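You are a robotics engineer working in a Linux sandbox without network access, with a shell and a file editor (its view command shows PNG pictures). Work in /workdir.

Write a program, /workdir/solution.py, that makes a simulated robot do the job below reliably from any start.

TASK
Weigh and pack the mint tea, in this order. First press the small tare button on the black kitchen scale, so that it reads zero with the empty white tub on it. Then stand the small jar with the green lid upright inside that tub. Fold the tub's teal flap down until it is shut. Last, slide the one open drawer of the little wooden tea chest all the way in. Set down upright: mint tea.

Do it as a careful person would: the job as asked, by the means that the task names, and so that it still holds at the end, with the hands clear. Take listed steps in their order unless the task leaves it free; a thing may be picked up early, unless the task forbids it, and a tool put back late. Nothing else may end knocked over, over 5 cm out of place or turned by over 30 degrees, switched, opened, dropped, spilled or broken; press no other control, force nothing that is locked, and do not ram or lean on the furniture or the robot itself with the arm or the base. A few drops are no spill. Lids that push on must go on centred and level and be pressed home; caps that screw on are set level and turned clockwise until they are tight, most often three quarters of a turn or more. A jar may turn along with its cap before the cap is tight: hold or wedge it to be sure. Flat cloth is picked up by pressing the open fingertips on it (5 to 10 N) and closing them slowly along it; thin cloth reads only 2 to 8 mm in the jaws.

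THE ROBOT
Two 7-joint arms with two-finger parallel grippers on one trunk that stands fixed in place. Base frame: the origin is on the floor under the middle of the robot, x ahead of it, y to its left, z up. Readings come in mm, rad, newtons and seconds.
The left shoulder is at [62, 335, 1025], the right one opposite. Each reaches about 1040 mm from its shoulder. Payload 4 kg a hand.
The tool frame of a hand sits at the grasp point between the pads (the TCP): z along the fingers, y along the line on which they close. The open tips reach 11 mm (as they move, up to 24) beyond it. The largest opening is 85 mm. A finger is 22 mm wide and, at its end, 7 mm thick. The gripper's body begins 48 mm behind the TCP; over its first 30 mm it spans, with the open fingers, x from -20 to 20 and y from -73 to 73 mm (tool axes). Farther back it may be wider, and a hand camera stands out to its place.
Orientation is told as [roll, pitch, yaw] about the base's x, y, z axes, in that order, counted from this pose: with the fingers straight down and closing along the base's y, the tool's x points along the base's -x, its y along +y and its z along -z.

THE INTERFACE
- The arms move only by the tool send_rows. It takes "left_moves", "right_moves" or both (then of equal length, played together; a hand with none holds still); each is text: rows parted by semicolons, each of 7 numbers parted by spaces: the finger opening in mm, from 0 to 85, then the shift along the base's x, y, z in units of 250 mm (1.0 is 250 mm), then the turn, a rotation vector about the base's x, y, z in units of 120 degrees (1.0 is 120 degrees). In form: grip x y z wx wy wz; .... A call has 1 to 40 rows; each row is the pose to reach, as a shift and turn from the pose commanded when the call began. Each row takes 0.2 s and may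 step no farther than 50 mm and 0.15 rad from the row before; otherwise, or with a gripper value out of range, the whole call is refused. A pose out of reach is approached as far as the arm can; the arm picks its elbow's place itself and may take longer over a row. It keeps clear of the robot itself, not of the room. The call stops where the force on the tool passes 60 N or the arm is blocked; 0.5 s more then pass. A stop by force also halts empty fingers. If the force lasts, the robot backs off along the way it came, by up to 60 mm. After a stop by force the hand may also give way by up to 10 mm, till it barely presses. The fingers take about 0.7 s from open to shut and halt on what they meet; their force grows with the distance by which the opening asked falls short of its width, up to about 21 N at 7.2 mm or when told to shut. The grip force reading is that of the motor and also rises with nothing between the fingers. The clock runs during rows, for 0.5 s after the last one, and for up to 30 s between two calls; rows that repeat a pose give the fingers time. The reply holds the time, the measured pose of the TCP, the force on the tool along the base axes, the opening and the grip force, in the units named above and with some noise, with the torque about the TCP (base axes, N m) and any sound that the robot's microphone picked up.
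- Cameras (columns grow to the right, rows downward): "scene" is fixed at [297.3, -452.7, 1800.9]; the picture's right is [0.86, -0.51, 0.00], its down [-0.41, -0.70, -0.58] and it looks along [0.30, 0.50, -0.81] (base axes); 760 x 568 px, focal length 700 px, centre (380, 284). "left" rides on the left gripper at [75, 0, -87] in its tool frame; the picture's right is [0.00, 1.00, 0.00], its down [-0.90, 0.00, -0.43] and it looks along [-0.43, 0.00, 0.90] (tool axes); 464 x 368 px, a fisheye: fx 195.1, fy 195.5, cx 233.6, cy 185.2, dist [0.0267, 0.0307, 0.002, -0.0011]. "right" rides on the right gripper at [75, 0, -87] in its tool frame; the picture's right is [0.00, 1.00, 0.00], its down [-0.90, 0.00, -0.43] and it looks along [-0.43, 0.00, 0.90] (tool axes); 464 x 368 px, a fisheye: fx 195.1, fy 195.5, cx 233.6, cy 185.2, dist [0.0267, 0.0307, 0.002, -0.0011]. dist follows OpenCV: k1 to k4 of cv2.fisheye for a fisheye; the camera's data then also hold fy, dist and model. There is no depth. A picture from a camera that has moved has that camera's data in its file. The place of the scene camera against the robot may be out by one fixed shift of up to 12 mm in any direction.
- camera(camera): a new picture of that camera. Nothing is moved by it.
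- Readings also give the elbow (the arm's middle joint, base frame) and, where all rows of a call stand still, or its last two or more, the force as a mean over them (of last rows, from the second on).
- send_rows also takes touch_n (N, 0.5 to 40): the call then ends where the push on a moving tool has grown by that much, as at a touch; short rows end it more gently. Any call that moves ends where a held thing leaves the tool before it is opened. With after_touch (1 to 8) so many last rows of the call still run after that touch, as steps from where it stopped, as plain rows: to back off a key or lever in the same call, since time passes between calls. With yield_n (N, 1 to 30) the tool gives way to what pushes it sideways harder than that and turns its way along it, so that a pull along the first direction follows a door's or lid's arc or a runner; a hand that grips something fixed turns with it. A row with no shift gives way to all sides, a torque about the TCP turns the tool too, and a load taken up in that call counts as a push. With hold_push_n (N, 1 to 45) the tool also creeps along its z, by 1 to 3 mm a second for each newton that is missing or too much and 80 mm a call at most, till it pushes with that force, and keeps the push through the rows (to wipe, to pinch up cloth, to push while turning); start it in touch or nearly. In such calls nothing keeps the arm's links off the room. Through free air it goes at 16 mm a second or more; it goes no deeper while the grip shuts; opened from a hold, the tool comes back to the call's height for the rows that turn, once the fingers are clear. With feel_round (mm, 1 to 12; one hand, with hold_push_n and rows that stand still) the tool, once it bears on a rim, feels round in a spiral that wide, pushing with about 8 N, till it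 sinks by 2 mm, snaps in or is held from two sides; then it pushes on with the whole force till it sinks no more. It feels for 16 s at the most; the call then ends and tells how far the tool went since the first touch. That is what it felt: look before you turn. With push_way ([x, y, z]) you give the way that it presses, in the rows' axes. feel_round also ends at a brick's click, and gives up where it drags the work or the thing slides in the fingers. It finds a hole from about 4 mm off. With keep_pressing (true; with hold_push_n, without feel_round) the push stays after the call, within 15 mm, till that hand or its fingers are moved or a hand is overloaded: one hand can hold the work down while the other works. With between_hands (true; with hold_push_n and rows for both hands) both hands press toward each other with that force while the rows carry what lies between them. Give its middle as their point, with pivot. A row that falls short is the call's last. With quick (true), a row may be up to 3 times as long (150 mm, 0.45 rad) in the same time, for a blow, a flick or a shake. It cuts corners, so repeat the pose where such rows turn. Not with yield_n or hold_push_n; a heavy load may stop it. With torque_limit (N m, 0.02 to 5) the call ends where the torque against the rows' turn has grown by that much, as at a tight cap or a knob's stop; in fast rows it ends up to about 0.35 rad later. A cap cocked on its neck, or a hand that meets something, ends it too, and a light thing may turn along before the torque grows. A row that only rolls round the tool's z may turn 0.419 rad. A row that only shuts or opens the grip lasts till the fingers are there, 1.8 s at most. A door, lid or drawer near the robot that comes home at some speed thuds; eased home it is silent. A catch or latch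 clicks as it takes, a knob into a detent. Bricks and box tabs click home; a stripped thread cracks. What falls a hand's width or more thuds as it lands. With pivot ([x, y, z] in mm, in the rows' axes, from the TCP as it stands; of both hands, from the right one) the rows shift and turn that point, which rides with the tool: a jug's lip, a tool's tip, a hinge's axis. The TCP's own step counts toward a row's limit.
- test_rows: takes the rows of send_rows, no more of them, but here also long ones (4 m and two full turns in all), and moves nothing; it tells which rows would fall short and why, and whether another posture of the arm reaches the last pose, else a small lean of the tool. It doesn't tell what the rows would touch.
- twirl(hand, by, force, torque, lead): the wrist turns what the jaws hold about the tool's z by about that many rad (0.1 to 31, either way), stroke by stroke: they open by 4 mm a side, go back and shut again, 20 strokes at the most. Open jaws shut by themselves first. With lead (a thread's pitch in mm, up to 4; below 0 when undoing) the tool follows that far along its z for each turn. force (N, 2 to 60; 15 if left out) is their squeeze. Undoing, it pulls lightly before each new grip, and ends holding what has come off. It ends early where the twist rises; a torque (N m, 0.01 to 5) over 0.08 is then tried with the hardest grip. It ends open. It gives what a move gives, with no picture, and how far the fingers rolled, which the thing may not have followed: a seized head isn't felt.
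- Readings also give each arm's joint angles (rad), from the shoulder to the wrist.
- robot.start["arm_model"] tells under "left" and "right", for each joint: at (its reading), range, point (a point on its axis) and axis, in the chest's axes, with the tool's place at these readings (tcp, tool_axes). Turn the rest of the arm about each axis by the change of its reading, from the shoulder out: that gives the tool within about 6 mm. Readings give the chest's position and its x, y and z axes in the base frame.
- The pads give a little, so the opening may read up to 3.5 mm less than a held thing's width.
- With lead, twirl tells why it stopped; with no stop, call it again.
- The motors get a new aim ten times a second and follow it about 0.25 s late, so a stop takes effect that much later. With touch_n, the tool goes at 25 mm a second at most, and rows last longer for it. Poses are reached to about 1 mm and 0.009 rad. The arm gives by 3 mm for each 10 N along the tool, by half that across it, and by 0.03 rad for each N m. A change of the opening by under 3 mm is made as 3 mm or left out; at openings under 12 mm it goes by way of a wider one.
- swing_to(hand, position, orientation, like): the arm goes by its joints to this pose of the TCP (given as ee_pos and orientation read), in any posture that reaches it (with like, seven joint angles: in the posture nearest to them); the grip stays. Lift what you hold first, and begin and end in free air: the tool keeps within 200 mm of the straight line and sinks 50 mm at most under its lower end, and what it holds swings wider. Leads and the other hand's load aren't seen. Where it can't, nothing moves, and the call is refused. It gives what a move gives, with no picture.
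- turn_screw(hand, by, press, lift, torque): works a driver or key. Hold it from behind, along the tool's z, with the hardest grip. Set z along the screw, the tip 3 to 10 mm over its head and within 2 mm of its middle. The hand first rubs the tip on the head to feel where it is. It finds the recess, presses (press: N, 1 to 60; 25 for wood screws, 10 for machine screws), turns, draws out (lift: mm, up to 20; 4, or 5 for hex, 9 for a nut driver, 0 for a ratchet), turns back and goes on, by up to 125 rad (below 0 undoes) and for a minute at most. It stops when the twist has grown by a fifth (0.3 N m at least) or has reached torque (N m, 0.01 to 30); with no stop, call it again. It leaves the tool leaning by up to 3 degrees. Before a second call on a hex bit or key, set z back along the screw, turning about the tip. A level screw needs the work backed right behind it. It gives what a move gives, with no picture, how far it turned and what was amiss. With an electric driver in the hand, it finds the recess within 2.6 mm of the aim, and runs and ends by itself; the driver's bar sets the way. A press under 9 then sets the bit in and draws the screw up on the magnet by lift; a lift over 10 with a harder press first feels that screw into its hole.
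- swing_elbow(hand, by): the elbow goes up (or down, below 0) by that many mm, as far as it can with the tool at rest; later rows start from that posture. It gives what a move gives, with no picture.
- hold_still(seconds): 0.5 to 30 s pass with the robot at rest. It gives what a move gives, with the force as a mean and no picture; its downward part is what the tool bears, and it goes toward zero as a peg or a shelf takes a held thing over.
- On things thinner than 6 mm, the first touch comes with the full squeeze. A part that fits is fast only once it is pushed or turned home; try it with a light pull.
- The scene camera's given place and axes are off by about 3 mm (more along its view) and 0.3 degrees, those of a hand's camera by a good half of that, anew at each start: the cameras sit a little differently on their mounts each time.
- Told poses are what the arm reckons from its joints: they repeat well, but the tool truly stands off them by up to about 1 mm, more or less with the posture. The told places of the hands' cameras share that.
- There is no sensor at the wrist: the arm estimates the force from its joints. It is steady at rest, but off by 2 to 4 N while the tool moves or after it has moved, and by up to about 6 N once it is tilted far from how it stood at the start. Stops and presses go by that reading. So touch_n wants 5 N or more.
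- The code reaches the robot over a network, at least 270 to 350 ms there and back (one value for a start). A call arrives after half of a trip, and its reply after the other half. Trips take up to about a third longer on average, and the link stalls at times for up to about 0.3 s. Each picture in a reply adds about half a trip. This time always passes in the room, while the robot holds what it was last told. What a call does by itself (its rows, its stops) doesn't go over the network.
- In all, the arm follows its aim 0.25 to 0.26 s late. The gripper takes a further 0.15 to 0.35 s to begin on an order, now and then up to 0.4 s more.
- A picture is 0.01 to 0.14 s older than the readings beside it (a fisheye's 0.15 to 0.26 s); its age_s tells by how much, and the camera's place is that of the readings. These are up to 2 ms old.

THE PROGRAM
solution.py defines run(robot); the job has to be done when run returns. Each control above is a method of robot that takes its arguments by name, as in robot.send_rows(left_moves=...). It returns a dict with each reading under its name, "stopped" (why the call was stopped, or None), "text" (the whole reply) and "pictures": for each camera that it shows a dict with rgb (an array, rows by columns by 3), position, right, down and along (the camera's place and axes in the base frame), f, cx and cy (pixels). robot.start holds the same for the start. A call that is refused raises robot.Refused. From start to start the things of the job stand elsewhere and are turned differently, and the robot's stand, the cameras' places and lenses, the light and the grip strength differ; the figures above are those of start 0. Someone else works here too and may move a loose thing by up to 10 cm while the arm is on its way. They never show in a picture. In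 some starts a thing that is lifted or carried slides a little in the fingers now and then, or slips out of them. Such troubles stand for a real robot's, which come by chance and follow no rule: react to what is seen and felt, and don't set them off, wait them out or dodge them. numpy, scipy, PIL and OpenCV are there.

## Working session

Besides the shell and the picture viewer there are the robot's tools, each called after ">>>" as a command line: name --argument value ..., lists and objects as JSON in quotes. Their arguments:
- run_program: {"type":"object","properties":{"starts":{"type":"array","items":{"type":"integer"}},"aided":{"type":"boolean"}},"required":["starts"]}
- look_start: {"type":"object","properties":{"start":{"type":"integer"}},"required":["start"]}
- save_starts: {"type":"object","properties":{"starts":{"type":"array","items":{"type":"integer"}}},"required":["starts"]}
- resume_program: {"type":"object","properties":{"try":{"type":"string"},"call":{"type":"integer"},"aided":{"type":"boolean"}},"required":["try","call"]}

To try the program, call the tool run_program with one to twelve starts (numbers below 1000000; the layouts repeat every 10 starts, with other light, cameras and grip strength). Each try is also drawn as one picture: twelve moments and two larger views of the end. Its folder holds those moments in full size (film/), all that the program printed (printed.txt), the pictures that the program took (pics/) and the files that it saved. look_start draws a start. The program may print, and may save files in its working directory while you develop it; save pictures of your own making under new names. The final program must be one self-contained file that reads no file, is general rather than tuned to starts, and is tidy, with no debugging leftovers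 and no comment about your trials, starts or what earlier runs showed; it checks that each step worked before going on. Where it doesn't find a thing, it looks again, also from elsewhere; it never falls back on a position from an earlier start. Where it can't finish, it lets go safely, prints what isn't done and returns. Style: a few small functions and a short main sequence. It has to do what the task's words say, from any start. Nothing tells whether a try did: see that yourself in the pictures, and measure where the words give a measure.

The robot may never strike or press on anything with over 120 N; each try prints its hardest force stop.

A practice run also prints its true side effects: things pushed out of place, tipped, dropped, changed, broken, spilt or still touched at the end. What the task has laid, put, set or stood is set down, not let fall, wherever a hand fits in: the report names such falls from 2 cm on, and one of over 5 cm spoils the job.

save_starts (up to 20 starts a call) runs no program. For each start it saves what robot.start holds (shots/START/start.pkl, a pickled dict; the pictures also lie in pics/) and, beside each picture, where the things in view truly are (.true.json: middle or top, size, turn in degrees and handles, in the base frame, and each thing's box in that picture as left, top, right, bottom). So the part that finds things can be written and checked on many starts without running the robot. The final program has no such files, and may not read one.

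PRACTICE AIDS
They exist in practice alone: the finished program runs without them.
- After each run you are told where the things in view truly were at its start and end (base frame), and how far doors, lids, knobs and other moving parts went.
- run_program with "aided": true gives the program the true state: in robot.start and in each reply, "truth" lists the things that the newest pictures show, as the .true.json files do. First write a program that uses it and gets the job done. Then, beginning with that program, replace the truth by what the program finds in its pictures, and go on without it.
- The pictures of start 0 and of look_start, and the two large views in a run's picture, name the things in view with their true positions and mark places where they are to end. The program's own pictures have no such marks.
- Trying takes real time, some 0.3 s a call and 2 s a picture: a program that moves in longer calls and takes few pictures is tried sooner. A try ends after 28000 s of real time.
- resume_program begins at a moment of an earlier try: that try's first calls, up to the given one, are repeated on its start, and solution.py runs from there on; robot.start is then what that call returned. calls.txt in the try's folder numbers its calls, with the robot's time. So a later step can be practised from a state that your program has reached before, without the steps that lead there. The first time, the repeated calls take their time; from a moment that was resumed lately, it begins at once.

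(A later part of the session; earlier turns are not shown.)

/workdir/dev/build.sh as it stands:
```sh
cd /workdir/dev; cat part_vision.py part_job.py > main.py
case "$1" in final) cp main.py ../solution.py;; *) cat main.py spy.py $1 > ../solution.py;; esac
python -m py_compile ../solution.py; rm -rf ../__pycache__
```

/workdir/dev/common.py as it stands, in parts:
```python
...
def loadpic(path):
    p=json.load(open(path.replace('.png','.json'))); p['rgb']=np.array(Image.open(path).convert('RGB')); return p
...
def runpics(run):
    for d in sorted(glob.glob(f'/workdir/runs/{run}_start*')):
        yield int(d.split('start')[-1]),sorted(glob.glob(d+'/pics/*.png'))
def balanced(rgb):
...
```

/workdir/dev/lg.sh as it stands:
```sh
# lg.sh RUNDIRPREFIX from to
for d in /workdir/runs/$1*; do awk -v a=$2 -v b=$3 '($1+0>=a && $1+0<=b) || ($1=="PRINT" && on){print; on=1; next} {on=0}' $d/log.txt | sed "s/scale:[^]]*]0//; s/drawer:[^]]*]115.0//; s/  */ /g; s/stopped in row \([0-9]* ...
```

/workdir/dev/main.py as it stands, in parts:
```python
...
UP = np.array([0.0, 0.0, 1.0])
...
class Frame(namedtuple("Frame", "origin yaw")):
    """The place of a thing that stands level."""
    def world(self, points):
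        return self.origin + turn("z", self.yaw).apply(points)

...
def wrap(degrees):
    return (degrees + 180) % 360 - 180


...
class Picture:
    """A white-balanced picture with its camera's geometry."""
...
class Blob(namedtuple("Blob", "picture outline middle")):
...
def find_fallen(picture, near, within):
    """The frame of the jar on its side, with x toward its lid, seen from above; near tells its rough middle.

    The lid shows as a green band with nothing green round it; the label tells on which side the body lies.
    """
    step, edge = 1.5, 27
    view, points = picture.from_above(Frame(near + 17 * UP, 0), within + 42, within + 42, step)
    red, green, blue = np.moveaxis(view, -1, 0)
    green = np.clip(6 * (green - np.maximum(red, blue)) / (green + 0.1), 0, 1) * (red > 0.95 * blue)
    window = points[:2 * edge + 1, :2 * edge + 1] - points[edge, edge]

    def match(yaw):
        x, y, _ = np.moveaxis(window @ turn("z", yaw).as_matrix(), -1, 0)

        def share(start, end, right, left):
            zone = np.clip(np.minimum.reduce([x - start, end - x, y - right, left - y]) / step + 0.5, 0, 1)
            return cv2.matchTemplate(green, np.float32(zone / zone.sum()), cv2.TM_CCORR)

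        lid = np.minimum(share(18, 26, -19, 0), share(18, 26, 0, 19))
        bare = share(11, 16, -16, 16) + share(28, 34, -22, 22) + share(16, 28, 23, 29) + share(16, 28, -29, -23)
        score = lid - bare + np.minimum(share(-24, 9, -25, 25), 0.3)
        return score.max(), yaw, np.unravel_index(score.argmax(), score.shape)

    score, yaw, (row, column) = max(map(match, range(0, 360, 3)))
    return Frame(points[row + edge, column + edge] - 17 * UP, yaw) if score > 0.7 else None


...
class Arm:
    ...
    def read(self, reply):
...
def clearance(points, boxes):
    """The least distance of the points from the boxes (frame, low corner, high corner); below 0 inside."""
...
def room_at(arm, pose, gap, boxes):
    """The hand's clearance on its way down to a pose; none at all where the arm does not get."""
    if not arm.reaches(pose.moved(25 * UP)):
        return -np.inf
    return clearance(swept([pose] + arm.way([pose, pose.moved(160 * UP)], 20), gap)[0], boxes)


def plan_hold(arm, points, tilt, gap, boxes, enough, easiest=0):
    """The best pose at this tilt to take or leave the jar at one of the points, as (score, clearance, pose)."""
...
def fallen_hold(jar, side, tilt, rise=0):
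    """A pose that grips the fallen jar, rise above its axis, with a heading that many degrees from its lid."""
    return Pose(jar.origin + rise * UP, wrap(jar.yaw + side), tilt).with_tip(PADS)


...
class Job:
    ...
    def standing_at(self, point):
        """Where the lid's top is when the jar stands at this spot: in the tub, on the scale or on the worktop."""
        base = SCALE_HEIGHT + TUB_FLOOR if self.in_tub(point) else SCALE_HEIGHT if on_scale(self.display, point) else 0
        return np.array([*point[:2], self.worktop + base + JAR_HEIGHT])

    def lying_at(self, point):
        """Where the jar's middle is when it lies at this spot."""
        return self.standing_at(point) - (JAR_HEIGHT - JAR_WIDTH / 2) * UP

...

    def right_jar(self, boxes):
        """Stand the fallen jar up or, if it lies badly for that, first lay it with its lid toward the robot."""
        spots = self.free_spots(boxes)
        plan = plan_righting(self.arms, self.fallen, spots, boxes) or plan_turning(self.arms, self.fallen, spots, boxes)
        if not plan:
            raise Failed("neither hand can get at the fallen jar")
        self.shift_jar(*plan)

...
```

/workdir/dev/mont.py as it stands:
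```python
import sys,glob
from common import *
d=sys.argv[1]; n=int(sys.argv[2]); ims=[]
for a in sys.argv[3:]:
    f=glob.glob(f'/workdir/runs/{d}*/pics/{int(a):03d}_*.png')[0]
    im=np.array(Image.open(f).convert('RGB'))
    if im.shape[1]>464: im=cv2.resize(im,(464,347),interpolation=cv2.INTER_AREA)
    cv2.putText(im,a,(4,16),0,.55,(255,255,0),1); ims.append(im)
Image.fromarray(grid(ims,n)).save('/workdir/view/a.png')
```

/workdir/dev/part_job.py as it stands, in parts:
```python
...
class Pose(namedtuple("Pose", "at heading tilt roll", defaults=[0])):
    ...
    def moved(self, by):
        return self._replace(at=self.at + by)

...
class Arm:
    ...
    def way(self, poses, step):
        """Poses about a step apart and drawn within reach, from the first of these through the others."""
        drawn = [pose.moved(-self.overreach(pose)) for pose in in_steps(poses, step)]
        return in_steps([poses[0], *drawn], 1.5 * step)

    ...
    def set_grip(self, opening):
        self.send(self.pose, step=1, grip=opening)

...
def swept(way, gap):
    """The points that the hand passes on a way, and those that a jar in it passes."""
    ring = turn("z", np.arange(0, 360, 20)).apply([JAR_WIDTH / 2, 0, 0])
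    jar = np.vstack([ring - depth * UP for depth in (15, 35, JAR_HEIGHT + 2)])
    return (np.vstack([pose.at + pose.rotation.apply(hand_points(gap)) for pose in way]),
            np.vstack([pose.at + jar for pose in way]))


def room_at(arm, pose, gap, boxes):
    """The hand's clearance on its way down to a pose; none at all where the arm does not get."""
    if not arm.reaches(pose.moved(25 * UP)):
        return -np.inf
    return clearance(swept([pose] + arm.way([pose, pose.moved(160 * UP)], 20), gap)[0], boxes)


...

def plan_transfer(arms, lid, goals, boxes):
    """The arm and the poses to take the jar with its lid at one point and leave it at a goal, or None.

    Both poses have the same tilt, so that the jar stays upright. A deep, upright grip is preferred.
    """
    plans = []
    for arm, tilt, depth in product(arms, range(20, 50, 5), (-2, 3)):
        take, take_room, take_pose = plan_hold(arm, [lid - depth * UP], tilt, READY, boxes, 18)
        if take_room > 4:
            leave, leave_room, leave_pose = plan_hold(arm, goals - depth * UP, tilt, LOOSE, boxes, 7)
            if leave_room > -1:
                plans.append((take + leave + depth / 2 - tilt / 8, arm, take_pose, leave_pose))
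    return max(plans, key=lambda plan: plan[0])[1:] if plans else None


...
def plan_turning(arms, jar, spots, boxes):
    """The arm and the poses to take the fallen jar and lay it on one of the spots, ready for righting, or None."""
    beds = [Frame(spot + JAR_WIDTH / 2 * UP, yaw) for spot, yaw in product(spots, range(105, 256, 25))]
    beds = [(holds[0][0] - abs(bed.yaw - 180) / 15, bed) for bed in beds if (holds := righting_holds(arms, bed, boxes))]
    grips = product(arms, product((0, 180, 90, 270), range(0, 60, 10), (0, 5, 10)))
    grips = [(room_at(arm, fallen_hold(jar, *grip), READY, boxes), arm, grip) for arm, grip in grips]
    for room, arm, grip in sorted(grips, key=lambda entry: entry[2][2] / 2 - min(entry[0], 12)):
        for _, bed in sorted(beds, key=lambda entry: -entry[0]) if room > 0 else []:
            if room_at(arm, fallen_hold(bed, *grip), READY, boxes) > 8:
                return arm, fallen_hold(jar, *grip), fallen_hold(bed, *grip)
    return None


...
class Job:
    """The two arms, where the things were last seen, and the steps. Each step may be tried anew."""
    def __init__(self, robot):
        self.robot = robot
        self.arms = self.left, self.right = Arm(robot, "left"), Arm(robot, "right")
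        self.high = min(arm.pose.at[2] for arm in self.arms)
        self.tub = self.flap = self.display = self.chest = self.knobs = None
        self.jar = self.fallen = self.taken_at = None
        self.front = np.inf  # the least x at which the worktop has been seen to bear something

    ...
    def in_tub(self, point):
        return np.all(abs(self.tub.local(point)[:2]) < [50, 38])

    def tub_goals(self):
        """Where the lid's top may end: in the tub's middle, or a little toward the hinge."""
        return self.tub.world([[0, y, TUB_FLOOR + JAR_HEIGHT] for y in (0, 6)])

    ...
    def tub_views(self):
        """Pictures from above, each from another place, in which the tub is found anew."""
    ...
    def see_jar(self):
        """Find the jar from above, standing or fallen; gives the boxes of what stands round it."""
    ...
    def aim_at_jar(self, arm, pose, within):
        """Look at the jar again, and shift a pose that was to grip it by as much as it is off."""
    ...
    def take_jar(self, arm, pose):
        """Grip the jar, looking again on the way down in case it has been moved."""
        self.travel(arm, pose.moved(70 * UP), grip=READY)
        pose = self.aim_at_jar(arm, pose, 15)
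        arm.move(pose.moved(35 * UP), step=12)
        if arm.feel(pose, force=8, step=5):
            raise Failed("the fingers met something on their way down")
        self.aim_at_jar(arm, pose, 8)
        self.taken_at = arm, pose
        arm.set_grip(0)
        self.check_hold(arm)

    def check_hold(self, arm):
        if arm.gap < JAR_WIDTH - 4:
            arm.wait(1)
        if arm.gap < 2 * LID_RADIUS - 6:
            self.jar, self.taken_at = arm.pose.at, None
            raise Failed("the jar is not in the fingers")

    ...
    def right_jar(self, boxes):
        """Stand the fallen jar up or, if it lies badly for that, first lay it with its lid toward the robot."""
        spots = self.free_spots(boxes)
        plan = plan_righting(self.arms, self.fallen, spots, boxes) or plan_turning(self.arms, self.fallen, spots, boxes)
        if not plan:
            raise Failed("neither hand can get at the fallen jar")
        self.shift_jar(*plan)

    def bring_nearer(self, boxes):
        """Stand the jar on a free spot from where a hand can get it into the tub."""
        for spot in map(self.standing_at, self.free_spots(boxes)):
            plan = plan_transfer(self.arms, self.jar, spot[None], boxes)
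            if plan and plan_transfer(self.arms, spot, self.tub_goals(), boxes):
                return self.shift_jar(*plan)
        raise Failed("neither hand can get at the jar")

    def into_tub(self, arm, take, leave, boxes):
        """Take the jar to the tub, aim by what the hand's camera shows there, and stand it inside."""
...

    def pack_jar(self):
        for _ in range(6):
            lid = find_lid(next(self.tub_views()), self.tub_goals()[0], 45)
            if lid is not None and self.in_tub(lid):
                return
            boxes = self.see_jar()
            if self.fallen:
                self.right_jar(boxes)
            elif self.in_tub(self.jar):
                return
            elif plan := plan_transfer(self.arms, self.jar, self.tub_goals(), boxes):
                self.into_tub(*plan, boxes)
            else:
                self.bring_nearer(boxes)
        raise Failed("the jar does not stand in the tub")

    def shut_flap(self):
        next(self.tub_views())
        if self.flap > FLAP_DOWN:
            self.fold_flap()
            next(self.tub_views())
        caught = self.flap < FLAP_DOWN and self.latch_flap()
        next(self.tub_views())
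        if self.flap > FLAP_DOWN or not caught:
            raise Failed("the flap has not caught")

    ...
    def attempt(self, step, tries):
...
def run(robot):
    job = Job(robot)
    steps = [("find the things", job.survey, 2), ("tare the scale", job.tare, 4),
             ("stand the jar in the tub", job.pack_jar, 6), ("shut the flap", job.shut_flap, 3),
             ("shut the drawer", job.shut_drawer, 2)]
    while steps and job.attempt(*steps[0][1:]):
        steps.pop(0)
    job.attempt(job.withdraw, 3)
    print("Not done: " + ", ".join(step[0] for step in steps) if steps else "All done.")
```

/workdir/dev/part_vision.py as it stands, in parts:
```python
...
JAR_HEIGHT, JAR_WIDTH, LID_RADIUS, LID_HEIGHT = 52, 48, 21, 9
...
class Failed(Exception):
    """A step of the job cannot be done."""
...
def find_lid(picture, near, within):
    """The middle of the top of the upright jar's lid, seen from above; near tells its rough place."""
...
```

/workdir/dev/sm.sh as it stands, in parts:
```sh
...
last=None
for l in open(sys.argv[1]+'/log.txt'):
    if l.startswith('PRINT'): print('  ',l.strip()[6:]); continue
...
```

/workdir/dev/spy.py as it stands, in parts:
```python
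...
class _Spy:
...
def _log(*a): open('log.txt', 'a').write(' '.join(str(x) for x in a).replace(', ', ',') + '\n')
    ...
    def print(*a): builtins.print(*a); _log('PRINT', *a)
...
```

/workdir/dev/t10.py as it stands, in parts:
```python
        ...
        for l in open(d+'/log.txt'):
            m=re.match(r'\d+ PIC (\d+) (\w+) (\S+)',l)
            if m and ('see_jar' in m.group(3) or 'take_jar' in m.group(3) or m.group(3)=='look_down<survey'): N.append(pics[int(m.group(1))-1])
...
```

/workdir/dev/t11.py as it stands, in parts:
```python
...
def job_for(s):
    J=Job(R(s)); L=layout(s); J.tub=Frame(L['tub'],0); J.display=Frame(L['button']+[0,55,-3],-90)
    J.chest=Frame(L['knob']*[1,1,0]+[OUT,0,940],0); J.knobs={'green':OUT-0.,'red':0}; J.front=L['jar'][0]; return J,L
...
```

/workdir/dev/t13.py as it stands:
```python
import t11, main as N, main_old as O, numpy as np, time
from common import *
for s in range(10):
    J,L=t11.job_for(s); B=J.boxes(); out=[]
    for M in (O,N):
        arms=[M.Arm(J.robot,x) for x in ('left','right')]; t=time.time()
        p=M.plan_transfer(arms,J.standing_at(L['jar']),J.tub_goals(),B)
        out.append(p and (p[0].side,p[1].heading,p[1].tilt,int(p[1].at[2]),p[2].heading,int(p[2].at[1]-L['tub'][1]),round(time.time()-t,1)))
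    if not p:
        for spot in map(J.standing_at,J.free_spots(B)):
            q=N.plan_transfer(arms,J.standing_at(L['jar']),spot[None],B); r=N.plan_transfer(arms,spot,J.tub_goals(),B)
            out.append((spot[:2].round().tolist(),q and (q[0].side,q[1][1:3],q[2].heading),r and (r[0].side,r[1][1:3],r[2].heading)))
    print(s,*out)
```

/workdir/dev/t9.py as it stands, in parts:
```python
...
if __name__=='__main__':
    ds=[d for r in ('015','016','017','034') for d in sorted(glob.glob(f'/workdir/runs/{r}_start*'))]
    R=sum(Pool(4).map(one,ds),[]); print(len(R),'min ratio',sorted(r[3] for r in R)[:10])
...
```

View /workdir/view/a.png

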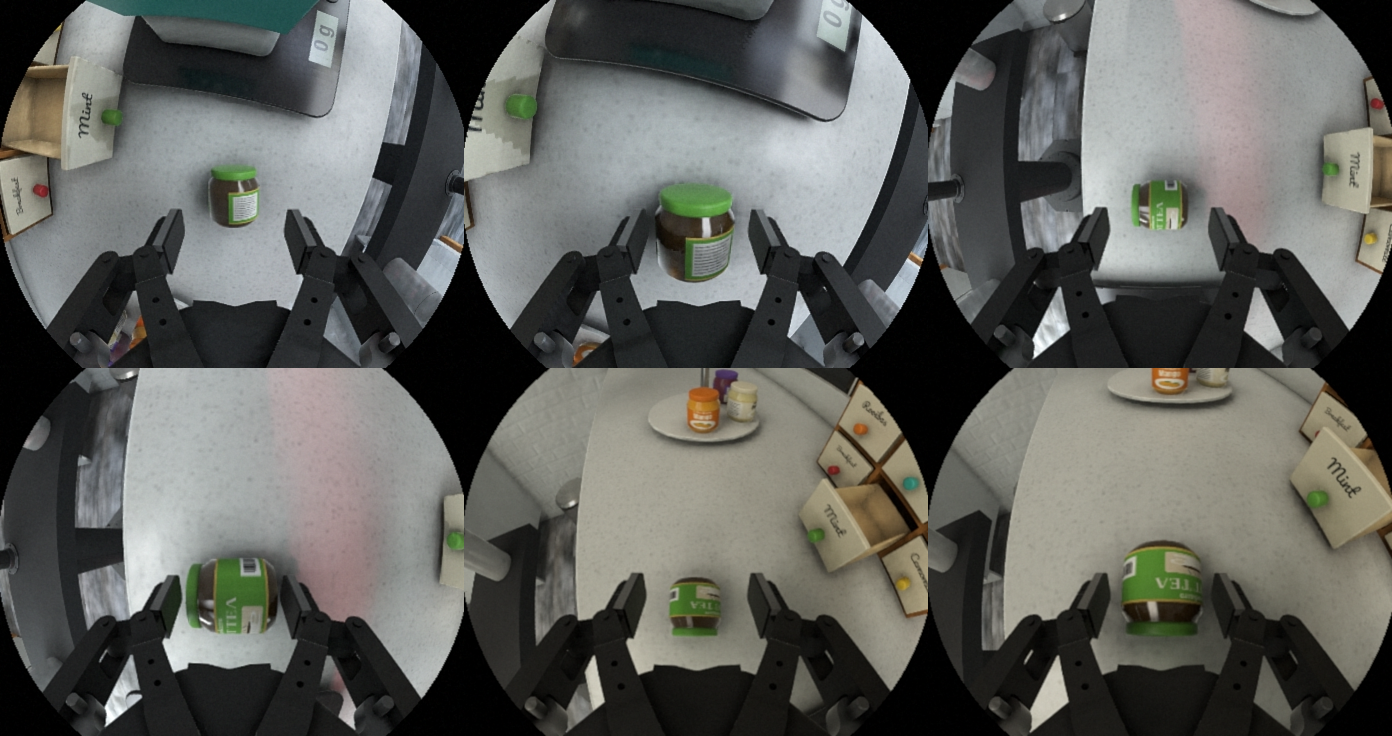

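```bash
cd /workdir/dev; cat > t14.py <<'E'
from common import *
import re,sys
src=open('main.py').read().replace('if score > 0.7 else None',', score')
M=type(sys)('M'); exec(src,M.__dict__)
for d in sorted(sum([glob.glob(f'/workdir/runs/{r}_start*') for r in sys.argv[1:]],[])):
    pics=sorted(p for p in glob.glob(d+'/pics/*.png') if '000_' not in p); prev=''
    for l in open(d+'/log.txt'):
        m=re.match(r'\d+ PIC (\d+) (\w+) (\S+)',l)
        if m and 'aim_at' in l and ('right_jar' in l or 'scatter' in l) and 'travel' in prev:
            q=re.search(r' [lr] (\[\S+\]) h(\S+) t(\S+)',prev); at=np.array(eval(q[1]))
            f,s=M.find_fallen(M.Picture(loadpic(pics[int(m[1])-1])),np.array([*at[:2],964]),25)
            print(d[-12:],m[1],'side',M.wrap(int(q[2])-f.yaw),'tilt',q[3],round(s,2))
        prev=l
E
python t14.py 036 037 039
```

```text
036_start205 23 side -180 tilt 55 1.16
037_start104 11 side 0 tilt 30 1.14
037_start104 16 side -180 tilt 50 1.14
/039_start50 11 side -87 tilt 20 1.22
/039_start50 15 side -180 tilt 20 1.08
/039_start50 20 side -180 tilt 50 1.18
/039_start51 15 side -180 tilt 20 1.13
/039_start51 20 side -180 tilt 50 1.17
/039_start51 29 side 0 tilt 10 0.9
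/039_start51 34 side 0 tilt 10 0.9
/039_start51 39 side 0 tilt 10 0.88
/039_start53 14 side -180 tilt 35 1.13
/039_start53 19 side -180 tilt 50 1.22
/039_start56 11 side -90 tilt 20 1.11
/039_start56 16 side 177 tilt 55 1.0
/039_start59 11 side 177 tilt 20 1.05
/039_start59 16 side -180 tilt 45 1.11
```

```bash
cd /workdir/dev; python - <<'E'
j=open('part_job.py').read()
def rep(a,b):
    global j
    assert j.count(a)==1,a
    j=j.replace(a,b)
rep('range(0, 60, 10), (0, 5, 10)','range(10, 60, 10), (0, 5, 10)')
rep('''        self.aim_at_jar(arm, pose, 8)
        self.taken_at = arm, pose
''','''        if not self.fallen:
            self.aim_at_jar(arm, pose, 8)
        self.taken_at, self.placed = (arm, pose), False
''')
rep('''        self.jar, self.taken_at = arm.pose.at, None
        arm.set_grip(max''','''        self.jar, self.taken_at, self.placed = arm.pose.at, None, True
        arm.set_grip(max''')
rep('''        self.front = np.inf''','''        self.placed = False  # whether the jar was set down where it is, rather than slipping from the fingers
        self.front = np.inf''')
rep(j[j.index('    def pack_jar'):j.index('    def shut_flap')],'''    def pack_jar(self):
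        for _ in range(6):
            lid = find_lid(next(self.tub_views()), self.tub_goals()[0], 45)
            if self.placed and lid is not None and self.in_tub(lid):
                return
            boxes = self.see_jar()
            if self.fallen:
                self.right_jar(boxes)
                continue
            plan = plan_transfer(self.arms, self.jar, self.tub_goals(), boxes)
            if self.in_tub(self.jar) and (self.placed or not plan):
                return
            if plan:
                self.into_tub(*plan, boxes)
            else:
                self.bring_nearer(boxes)
        raise Failed("the jar does not stand in the tub")

''')
rep('job.pack_jar, 6)','job.pack_jar, 8)')
open('part_job.py','w').write(j)
E
cat > x_intub.py <<'E'

_slips = [0]
def _hook(spy, name, kw, chain):
    if name != 'send_rows' or 'carry' not in chain or _slips[0] >= 1: return None
    key = [k for k in kw if k.endswith('_moves')][0]; rows = kw[key].split(';')
    if len(rows) > 1: return None
    _slips[0] += 1
    _log('PRINT', 'INJECT')
    spy._r.send_rows(**{key: '62 0 0 0 0 0 0'})
    r = spy._r.send_rows(**{key: '0 0 0 0 0 0 0'})
    r['stopped'] = 'the held thing left the tool'
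    return r
def _run(robot):
    job = Job(robot)
    print([job.attempt(*s) for s in ((job.survey, 2), (job.tare, 4), (job.pack_jar, 4))])
E
bash build.sh x_intub.py
```

```text
(no output)
```

>>> run_program --starts '[43,49,62,66]' --aided true

```text
start 43: the program ran to its end; ended at 103 s after 41 calls; force stops 0; side effects: none; picture: runs/040_start43/film.png
truly, at the start (base frame, mm): kitchen scale tare button middle [538.0, -185.0, 959.0], slid to -0.0 (shut 0.0, open 2.0); mint tea jar middle [767.0, 3.0, 966.0], turned 67.0 degrees; dummy keeper tub top [642.0, -130.0, 961.0], turned 0.0 degrees; dummy keeper lid middle [642.0, -72.0, 1071.0], turned to 105.0 degrees (shut 0.0, open 105.0); mint tea drawer middle [846.0, 100.0, 972.0], slid to 115.0 (shut 0.0, open 115.0); dummy keeper tub middle [642.0, -130.0, 988.0], turned 0.0 degrees; kitchen scale middle [624.0, -130.0, 949.0], turned -90.0 degrees
truly, at the end (base frame, mm): kitchen scale tare button middle [538.0, -185.0, 959.0], slid to -0.0 (shut 0.0, open 2.0); mint tea jar middle [642.0, -131.0, 988.0], turned 147.0 degrees; dummy keeper tub top [642.0, -130.0, 961.0], turned 0.0 degrees; dummy keeper lid middle [642.0, -72.0, 1071.0], turned to 105.0 degrees (shut 0.0, open 105.0); mint tea drawer middle [846.0, 100.0, 972.0], slid to 115.0 (shut 0.0, open 115.0); dummy keeper tub middle [642.0, -130.0, 988.0], turned 0.0 degrees; kitchen scale middle [624.0, -130.0, 949.0], turned -90.0 degrees; used tea mug middle [844.0, -267.0, 986.0], turned -90.0 degrees; used beaker middle [844.0, -400.0, 985.0], turned -90.0 degrees; mango baby food middle [716.0, 366.0, 995.0], turned -18.0 degrees; berry tea jar middle [950.0, -2.0, 1062.0], turned -85.0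 degrees; baby jar carousel middle [740.0, 440.0, 969.0], turned to -0.0 degrees (shut 0.0, open 360.0); berry tea drawer middle [961.0, -2.0, 1055.0], slid to 0.0 (shut 0.0, open 115.0)
truly, parts that move: kitchen scale tare button slides from 0 (shut) to 2 (open) mm: -0 at the start, -0 to 1.1 on the way, -0 at the end; dummy keeper lid turns from 0 (shut) to 105 (open) degrees: 105 at the start, 105 to 105 on the way, 105 at the end; mint tea drawer slides from 0 (shut) to 115 (open) mm: 115 at the start, 115 to 115 on the way, 115 at the end; baby jar carousel turns from 0 (shut) to 360 (open) degrees: -0 at the start, -0 to -0 on the way, -0 at the end; berry tea drawer slides from 0 (shut) to 115 (open) mm: 0 at the start, 0 to 0 on the way, 0 at the end; fennel tea drawer slides from 0 (shut) to 115 (open) mm: 0 at the start, 0 to 0 on the way, 0 at the end; camomile tea drawer slides from 0 (shut) to 115 (open) mm: 0 at the start, 0 to 0 on the way, 0 at the end; alarm battery flap turns from 0 (shut) to 150 (open) degrees: 0 at the start, 0 to 0 on the way, 0 at the end
[True, True, True]

start 49: the program ran to its end; ended at 96 s after 40 calls; force stops 0; side effects: tea jar was dropped, not set down; picture: runs/040_start49/film.png
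truly, at the start (base frame, mm): kitchen scale tare button middle [644.0, -162.0, 959.0], slid to -0.0 (shut 0.0, open 2.0); mint tea jar middle [561.0, 119.0, 966.0], turned 89.0 degrees; dummy keeper lid middle [748.0, -49.0, 1071.0], turned to 105.0 degrees (shut 0.0, open 105.0); mint tea drawer middle [896.0, 50.0, 972.0], slid to 115.0 (shut 0.0, open 115.0)
truly, at the end (base frame, mm): kitchen scale tare button middle [644.0, -162.0, 959.0], slid to -0.0 (shut 0.0, open 2.0); mint tea jar middle [731.0, -100.0, 988.0], turned 141.0 degrees; dummy keeper tub top [743.0, -101.0, 961.0], turned -3.0 degrees; dummy keeper lid middle [747.0, -43.0, 1071.0], turned to 104.9 degrees (shut 0.0, open 105.0); mint tea drawer middle [896.0, 50.0, 972.0], slid to 115.0 (shut 0.0, open 115.0); dummy keeper tub middle [743.0, -101.0, 988.0], turned -3.0 degrees; kitchen scale middle [730.0, -107.0, 949.0], turned -90.0 degrees; berry tea jar middle [1000.0, -52.0, 1062.0], turned -85.0 degrees; berry tea drawer middle [1011.0, -52.0, 1055.0], slid to 0.0 (shut 0.0, open 115.0); used tea mug middle [950.0, -244.0, 986.0], turned -90.0 degrees; fennel tea jar middle [1000.0, 50.0, 1062.0], turned -105.0 degrees; fennel tea drawer middle [1011.0, 50.0, 1055.0], slid to 0.0 (shut 0.0, open 115.0); camomile tea drawer middle [1011.0, -52.0, 972.0], slid to 0.0 (shut 0.0, open 115.0); alarm battery flap middle [1094.0, -210.0, 1220.0], turned to 0.0 degrees (shut 0.0, open 150.0); pine tea chest middle [1040.0, 50.0, 1027.0], turned -90.0 degrees; rooibos tea jar middle [1000.0, 152.0, 1062.0], turned -98.0 degrees
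truly, parts that move: kitchen scale tare button slides from 0 (shut) to 2 (open) mm: -0 at the start, -0 to 1.3 on the way, -0 at the end; dummy keeper lid turns from 0 (shut) to 105 (open) degrees: 105 at the start, 104.9 to 105 on the way, 104.9 at the end; mint tea drawer slides from 0 (shut) to 115 (open) mm: 115 at the start, 115 to 115 on the way, 115 at the end; baby jar carousel turns from 0 (shut) to 360 (open) degrees: -0 at the start, -0 to -0 on the way, -0 at the end; berry tea drawer slides from 0 (shut) to 115 (open) mm: 0 at the start, 0 to 0 on the way, 0 at the end; fennel tea drawer slides from 0 (shut) to 115 (open) mm: 0 at the start, 0 to 0 on the way, 0 at the end; alarm battery flap turns from 0 (shut) to 150 (open) degrees: 0 at the start, 0 to 0 on the way, 0 at the end; camomile tea drawer slides from 0 (shut) to 115 (open) mm: 0 at the start, 0 to 0 on the way, 0 at the end
pack_jar: the jar is not in the fingers
[True, True, True]

start 62: the program ran to its end; ended at 99 s after 40 calls; force stops 0; side effects: none; picture: runs/040_start62/film.png
truly, at the start (base frame, mm): kitchen scale tare button middle [644.0, -9.0, 959.0], slid to -0.0 (shut 0.0, open 2.0); mint tea jar middle [571.0, 374.0, 966.0], turned 58.0 degrees; dummy keeper tub top [748.0, 46.0, 961.0], turned 0.0 degrees; dummy keeper lid middle [748.0, 104.0, 1071.0], turned to 105.0 degrees (shut 0.0, open 105.0); mint tea drawer middle [896.0, 150.0, 972.0], slid to 115.0 (shut 0.0, open 115.0)
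truly, at the end (base frame, mm): kitchen scale tare button middle [644.0, -9.0, 959.0], slid to -0.0 (shut 0.0, open 2.0); mint tea jar middle [752.0, 51.0, 988.0], turned 114.0 degrees; dummy keeper tub top [749.0, 46.0, 961.0], turned 0.0 degrees; dummy keeper lid middle [749.0, 104.0, 1071.0], turned to 104.6 degrees (shut 0.0, open 105.0); mint tea drawer middle [896.0, 150.0, 972.0], slid to 115.0 (shut 0.0, open 115.0); dummy keeper tub middle [749.0, 46.0, 988.0], turned 0.0 degrees; kitchen scale middle [730.0, 46.0, 949.0], turned -90.0 degrees; berry tea jar middle [1000.0, 48.0, 1062.0], turned -85.0 degrees; berry tea drawer middle [1011.0, 48.0, 1055.0], slid to 0.0 (shut 0.0, open 115.0); used tea mug middle [950.0, -91.0, 986.0], turned -90.0 degrees; fennel tea jar middle [1000.0, 150.0, 1062.0], turned -105.0 degrees; fennel tea drawer middle [1011.0, 150.0, 1055.0], slid to 0.0 (shut 0.0, open 115.0); camomile tea drawer middle [1011.0, 48.0, 972.0], slid to 0.0 (shut 0.0, open 115.0); rooibos tea jar middle [1000.0, 252.0, 1062.0], turned -98.0 degrees; pine tea chest middle [1040.0, 150.0, 1027.0], turned -90.0 degrees; used beaker middle [950.0, -224.0, 985.0], turned -90.0 degrees
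truly, parts that move: kitchen scale tare button slides from 0 (shut) to 2 (open) mm: -0 at the start, -0 to 0.9 on the way, -0 at the end; dummy keeper lid turns from 0 (shut) to 105 (open) degrees: 105 at the start, 104.6 to 105 on the way, 104.6 at the end; mint tea drawer slides from 0 (shut) to 115 (open) mm: 115 at the start, 115 to 115 on the way, 115 at the end; baby jar carousel turns from 0 (shut) to 360 (open) degrees: -0 at the start, -0 to -0 on the way, -0 at the end; berry tea drawer slides from 0 (shut) to 115 (open) mm: 0 at the start, 0 to 0 on the way, 0 at the end; fennel tea drawer slides from 0 (shut) to 115 (open) mm: 0 at the start, 0 to 0 on the way, 0 at the end; camomile tea drawer slides from 0 (shut) to 115 (open) mm: 0 at the start, 0 to 0 on the way, 0 at the end; alarm battery flap turns from 0 (shut) to 150 (open) degrees: 0 at the start, 0 to 0 on the way, 0 at the end
pack_jar: the jar is not in the fingers
[True, True, True]

start 66: the program ran to its end; ended at 122 s after 50 calls; force stops 0; side effects: none; picture: runs/040_start66/film.png
truly, at the start (base frame, mm): kitchen scale tare button middle [697.0, -235.0, 959.0], slid to -0.0 (shut 0.0, open 2.0); mint tea jar middle [566.0, 130.0, 966.0], turned 97.0 degrees; dummy keeper tub top [801.0, -180.0, 961.0], turned 0.0 degrees; dummy keeper lid middle [801.0, -122.0, 1071.0], turned to 105.0 degrees (shut 0.0, open 105.0); mint tea drawer middle [846.0, 50.0, 972.0], slid to 115.0 (shut 0.0, open 115.0)
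truly, at the end (base frame, mm): kitchen scale tare button middle [697.0, -235.0, 959.0], slid to -0.0 (shut 0.0, open 2.0); mint tea jar middle [798.0, -180.0, 988.0], turned 161.0 degrees; dummy keeper tub top [801.0, -180.0, 961.0], turned 0.0 degrees; dummy keeper lid middle [801.0, -122.0, 1071.0], turned to 105.0 degrees (shut 0.0, open 105.0); mint tea drawer middle [846.0, 50.0, 972.0], slid to 115.0 (shut 0.0, open 115.0); dummy keeper tub middle [801.0, -180.0, 988.0], turned 0.0 degrees; kitchen scale middle [783.0, -180.0, 949.0], turned -90.0 degrees; berry tea jar middle [950.0, -52.0, 1062.0], turned -85.0 degrees; alarm battery flap middle [1044.0, -210.0, 1220.0], turned to 0.0 degrees (shut 0.0, open 150.0); berry tea drawer middle [961.0, -52.0, 1055.0], slid to 0.0 (shut 0.0, open 115.0); camomile tea jar middle [950.0, -52.0, 979.0], turned -88.0 degrees; used tea mug middle [1003.0, -317.0, 986.0], turned -90.0 degrees; camomile tea drawer middle [961.0, -52.0, 972.0], slid to 0.0 (shut 0.0, open 115.0); fennel tea jar middle [950.0, 50.0, 1062.0], turned -105.0 degrees; fennel tea drawer middle [961.0, 50.0, 1055.0], slid to 0.0 (shut 0.0, open 115.0); pine tea chest middle [990.0, 50.0, 1027.0], turned -90.0 degrees
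truly, parts that move: kitchen scale tare button slides from 0 (shut) to 2 (open) mm: -0 at the start, -0 to 1.4 on the way, -0 at the end; dummy keeper lid turns from 0 (shut) to 105 (open) degrees: 105 at the start, 105 to 105 on the way, 105 at the end; mint tea drawer slides from 0 (shut) to 115 (open) mm: 115 at the start, 115 to 115 on the way, 115 at the end; baby jar carousel turns from 0 (shut) to 360 (open) degrees: -0 at the start, -0 to -0 on the way, -0 at the end; alarm battery flap turns from 0 (shut) to 150 (open) degrees: 0 at the start, 0 to 0 on the way, 0 at the end; berry tea drawer slides from 0 (shut) to 115 (open) mm: 0 at the start, 0 to 0 on the way, 0 at the end; camomile tea drawer slides from 0 (shut) to 115 (open) mm: 0 at the start, 0 to 0 on the way, 0 at the end; fennel tea drawer slides from 0 (shut) to 115 (open) mm: 0 at the start, 0 to 0 on the way, 0 at the end
pack_jar: the jar is not where it was
[True, True, True]
```

```bash
cd /workdir/dev; for s in 49 62; do bash lg.sh 040_start$s 29 45 190 | sed 's/ M [-0-9.]*//; s/ q .*//; s/<shift_jar//; s/lid:.*//'; echo; done; python mont.py 040_start49 4 32 37 40 
```

```text
29 PIC 11 right aim_at_jar<take_jar<into_tub jar:[561,119,966]0 
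30 72.6 set_grip<take_jar<into_tub r [561.2,117.4,992.8] h-0 t25 F [-0.6,0.3,-1.3] g 47.9
31 80.0 carry<into_tub r [746.4,-111.2,1091.3] h60 t25 F [-0.5,-0.5,-3.1] g 47.9
32 PIC 12 right into_tub jar:[747,-111,1065]0 
PRINT INJECT
33 83.9 carry<into_tub r [746.6,-111.1,1091.2] h60 t25 F [-1.0,-0.4,-1.4] g 0.0
34 85.8 wait<check_hold<carry<into_tub r [746.6,-111.1,1091.2] h60 t25 F [-1.0,-0.4,-1.4] g 0.0
PRINT pack_jar: the jar is not in the fingers
35 90.7 tr<look_down<tub_views r [678.0,-150.0,1204.2] h8 t32 F [0.4,0.7,-1.9] g 0.0
36 92.7 set_grip<look_down<tub_views r [678.2,-150.0,1203.9] h8 t32 F [0.5,0.7,-2.0] g 85.0
37 PIC 13 right look_down<tub_views jar:[731,-100,988]0 
38 95.4 tr<look_down<see_jar r [746.3,-110.9,1202.9] h9 t32 F [-1.6,1.2,-1.5] g 85.0
39 PIC 14 right look_down<see_jar jar:[731,-100,988]0 
PRINT [True,True,True]

29 PIC 11 right aim_at_jar<take_jar<into_tub jar:[571,374,966]0 
30 73.3 set_grip<take_jar<into_tub r [570.1,373.8,995.3] h30 t45 F [1.1,0.6,0.4] g 47.6
31 81.3 carry<into_tub r [736.8,48.1,1093.9] h80 t45 F [0.2,-0.2,-1.5] g 47.6
32 PIC 12 right into_tub jar:[737,49,1064]0 
PRINT INJECT
33 85.8 carry<into_tub r [736.8,48.1,1093.7] h80 t45 F [-0.2,-1.1,-0.4] g 0.0
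34 87.7 wait<check_hold<carry<into_tub r [736.8,48.1,1093.7] h80 t45 F [-0.2,-1.0,-0.4] g 0.0
PRINT pack_jar: the jar is not in the fingers
35 93.3 tr<look_down<tub_views r [676.5,4.3,1206.5] h15 t32 F [0.5,1.8,0.3] g 0.0
36 95.4 set_grip<look_down<tub_views r [676.6,4.3,1206.4] h15 t32 F [0.4,1.8,0.3] g 85.2
37 PIC 13 right look_down<tub_views jar:[752,51,988]0 
38 98.1 tr<look_down<see_jar r [692.2,18.9,1205.7] h15 t32 F [-0.8,0.8,-1.4] g 85.2
39 PIC 14 right look_down<see_jar jar:[752,51,988]0 
PRINT [True,True,True]
Traceback (most recent call last):
  File "/workdir/dev/mont.py", line 5, in <module>
    f=glob.glob(f'/workdir/runs/{d}*/pics/{int(a):03d}_*.png')[0]
      ~~~~~~~~~~~~~~~~~~~~~~~~~~~~~~~~~~~~~~~~~~~~~~~~~~~~~~~~^^^
IndexError: list index out of range
```

```bash
cd /workdir/dev; cat > t15.py <<'E'
import t11, numpy as np
from main import *
from multiprocessing import Pool
def one(s):
    J,L=t11.job_for(s); B=J.boxes(); rng=np.random.default_rng(s); out=[]
    for k in range(6):
        off=rng.uniform(-1,1,3)*[24,14,0]; lid=J.standing_at(L['tub']+off)
        r=[max(plan_hold(a,[lid-d*UP],t,g,B,18)[1] for a in J.arms for t in range(20,50,5) for d in (-2,-8)) for g in (55,58,68)]
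        out.append(f"{off[:2].round()} {np.round(r)}")
    o2=[]
    while len(o2)<8:
        c=J.lying_at(L['tub']+rng.uniform(-1,1,3)*[24,14,0]); jar=Frame(c,rng.uniform(0,360))
        if clearance(jar.world([[x,24*np.cos(a),24*np.sin(a)] for x in (-26,0,20) for a in np.arange(0,6.28,.4)]),B)<0: continue
        o2.append(np.round([max(room_at(a,fallen_hold(jar,*g),gap,B) for a in J.arms for g in product((0,180,90,270),range(10,60,10),(0,5,10,15))) for gap in (58,68)]))
    return s,out,o2
if __name__=='__main__':
    for s,a,b in Pool(2).map(one,range(10)): print(s,*a); print('    ',*b)
E
python t15.py
```

```text
0 [ 7. -6.] [7. 6. 4.] [-23.   9.] [-1. -0.  2.] [5. 6.] [8. 7. 4.] [21.  9.] [ 0. -1. -0.] [ 17. -13.] [-1. -1. -1.] [-16.  10.] [ 1.  0. -1.]
     [-0. -1.] [-1. -1.] [-0. -1.] [-1. -1.] [-0. -1.] [-0. -1.] [-1. -1.] [ 0. -1.]
1 [ 1. 13.] [7. 8. 5.] [22. -5.] [-1. -1.  1.] [16. -3.] [ 1.  0. -1.] [-23.   7.] [-1.  0.  2.] [-8.  8.] [4. 4. 3.] [ -2. -10.] [9. 8. 5.]
     [-1. -1.] [1. 1.] [-1. -1.] [-1. -1.] [-1. -1.] [-1. -1.] [-1. -1.] [-1. -1.]
2 [-11.  -6.] [1. 1. 1.] [-20.   3.] [ 0. -1. -1.] [-15. -12.] [ 1. -0. -1.] [8. 2.] [5. 4. 0.] [-3.  5.] [4. 3. 1.] [ 6. 13.] [-1. -1. -0.]
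     [-6. -6.] [-1. -2.] [-1. -1.] [-1. -2.] [-5. -6.] [-1. -2.] [-1. -1.] [-1. -1.]
3 [-20.  -7.] [ 0. -1. -1.] [  4. -11.] [10.  8.  5.] [ -1. -10.] [11. 10.  6.] [-19.  -3.] [ 1.  0. -1.] [-3.  2.] [10.  9.  5.] [22. -6.] [-0. -1.  1.]
     [-0. -1.] [-1. -1.] [ 1. -1.] [-1. -1.] [-1. -1.] [-1.  0.] [ 4. -0.] [-1. -1.]
4 [21.  0.] [-1. -1.  0.] [-20.   3.] [ 0. -1. -1.] [14. -9.] [ 0.  2. -1.] [ 2. 11.] [9. 8. 4.] [-3.  8.] [8. 7. 5.] [-6. 13.] [5. 4. 4.]
     [-1. -1.] [ 2. -1.] [4. 0.] [-5. -5.] [2. 2.] [-1. -1.] [-1. -1.] [-5. -6.]
5 [15.  9.] [-1. -1. -1.] [-10. -12.] [1. 2. 1.] [ -4. -13.] [6. 5. 3.] [24.  4.] [-1. -1.  1.] [-3. 13.] [5. 5. 2.] [17. -3.] [-1. -1. -1.]
     [-1. -1.] [-1. -1.] [-5. -6.] [-1. -1.] [-0. -1.] [ 2. -1.] [-1. -1.] [-1. -1.]
6 [ 2. -4.] [4. 4. 5.] [-6. 14.] [-3. -3. -3.] [ 8. -5.] [3. 2. 1.] [-18. -13.] [-0. -1. -1.] [-24.  13.] [-1. -1. -1.] [ 14. -13.] [-1. -1. -1.]
     [-1. -1.] [-5. -6.] [-1. -1.] [-7. -6.] [-1. -1.] [-1. -1.] [-5. -5.] [-1. -1.]
7 [ 6. 11.] [5. 4. 4.] [-13.  -6.] [1. 2. 1.] [-24.   9.] [-0. -1.  3.] [-2. -6.] [12. 10.  7.] [-12.  -2.] [3. 2. 2.] [ 3. 14.] [7. 7. 4.]
     [ 3. -1.] [4. 3.] [0. 1.] [4. 3.] [-1. -1.] [ 1. -1.] [-1. -1.] [2. 0.]
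8 [-8. 14.] [3. 2. 3.] [14. 10.] [ 1.  2. -0.] [-3. -4.] [10.  9.  6.] [-1. -7.] [11. 10.  6.] [-15.  -9.] [ 1.  1. -1.] [-4. -7.] [10.  9.  5.]
     [-0. -1.] [-0. -1.] [-1. -1.] [-1. -1.] [-1.  2.] [-1. -1.] [-1. -1.] [-1. -1.]
9 [18. -6.] [-1. -1. -1.] [13.  6.] [ 0. -1. -1.] [17. 12.] [-1. -1. -1.] [-3. -0.] [7. 7. 5.] [-24.   9.] [-0. -1.  3.] [14. -5.] [ 1.  1. -1.]
     [-6. -6.] [-1. -3.] [-6. -6.] [-1. -1.] [-4. -5.] [-1. -1.] [-1. -1.] [-6. -6.]
```

```bash
cd /workdir/dev; python - <<'E'
j=open('part_job.py').read()
def rep(a,b):
    global j
    assert j.count(a)==1,a
    j=j.replace(a,b)
rep('''    """The hand's clearance on its way down to a pose; none at all where the arm does not get."""''',
'''    """The hand's clearance on its way down to a pose and shut on the jar there; -inf out of reach."""''')
rep('''    return clearance(swept([pose] + arm.way([pose, pose.moved(160 * UP)], 20), gap)[0], boxes)''',
'''    way = [pose] + arm.way([pose, pose.moved(160 * UP)], 20)
    return clearance(np.vstack([swept(way, gap)[0], swept([pose], JAR_WIDTH)[0]]), boxes)''')
rep('def plan_transfer(arms, lid, goals, boxes):','def plan_transfer(arms, lid, goals, boxes, least_room=4):')
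rep('take_room > 4','take_room > least_room')
rep('if room > 0 else []','if room > 0.5 else []')
rep('''            plan = plan_transfer(self.arms, self.jar, self.tub_goals(), boxes)
            if self.in_tub(self.jar) and (self.placed or not plan):''','''            inside = self.in_tub(self.jar)
            plan = plan_transfer(self.arms, self.jar, self.tub_goals(), boxes, 0.5 if inside else 4)
            if inside and (self.placed or not plan):''')
open('part_job.py','w').write(j)
E
sed -i 's/if len(rows) > 1: return None/if len(rows) > 3: return None/' x_intub.py; bash build.sh x_intub.py; python t13.py; python t11.py | grep -v '^   '| cut -c1-60
```

```text
0 ('right', 10, 25, 994, 80, 0, 2.6) ('right', 10, 25, 994, 80, 0, 5.6)
1 ('right', 10, 40, 994, 90, 0, 1.2) ('right', 10, 40, 994, 90, 0, 2.3)
2 ('right', 30, 45, 994, 80, 6, 1.5) ('right', 30, 45, 994, 80, 6, 3.0)
3 ('right', 0, 30, 994, 80, 0, 1.4) ('right', 0, 30, 994, 80, 0, 2.9)
4 ('right', 40, 30, 994, 80, 0, 1.4) ('right', 40, 30, 994, 80, 0, 2.5)
5 ('right', 0, 25, 994, 80, 0, 2.2) ('right', 0, 25, 994, 80, 0, 3.9)
6 ('right', 0, 30, 994, 60, 0, 1.7) ('right', 0, 25, 994, 50, 0, 3.1)
7 ('right', 10, 30, 994, 80, 0, 2.1) ('right', 10, 30, 994, 80, 0, 3.9)
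8 ('right', 0, 25, 994, 80, 0, 2.9) ('right', 0, 25, 994, 80, 0, 5.6)
9 ('right', 0, 25, 994, 70, 0, 2.0) ('right', 0, 25, 994, 70, 0, 3.6)
0 T -s Ti R R T R R T -s T R T R R - 1.3 [[532.0, 10.0], [57
1 T R T T -s -s T T -s T -s R T - R -i 1.2 [[652.0, 130.0], 
2 R T R R R R T -s T R -i Ts R R R R 0.3 [[662.0, 230.0], [6
3 T -s - T -s -s -s T T T T -s -s -s - T 1.0 [[572.0, 60.0],
4 -s T -s T -s -s R R - T R T T -s R T 0.9 [[652.0, 20.0], [
5 Ts Ts Ts T Ts R Rs Rs -i T Ti -s -s T Rs Rs 0.2 [[572.0, 6
6 T T T T -i T T T R R R T T Rs R T 1.2 [[652.0, 10.0], [612
7 R T R -i -s T T -i Ti T T T Ti T R T 0.9 [[532.0, 60.0], [
8 T R R R R T T Ts R R T R T T T T 1.0 [[572.0, 60.0], [612.
9 T -i T R T T T R T R T T -s R T T 1.0 [[662.0, 90.0], [622
```

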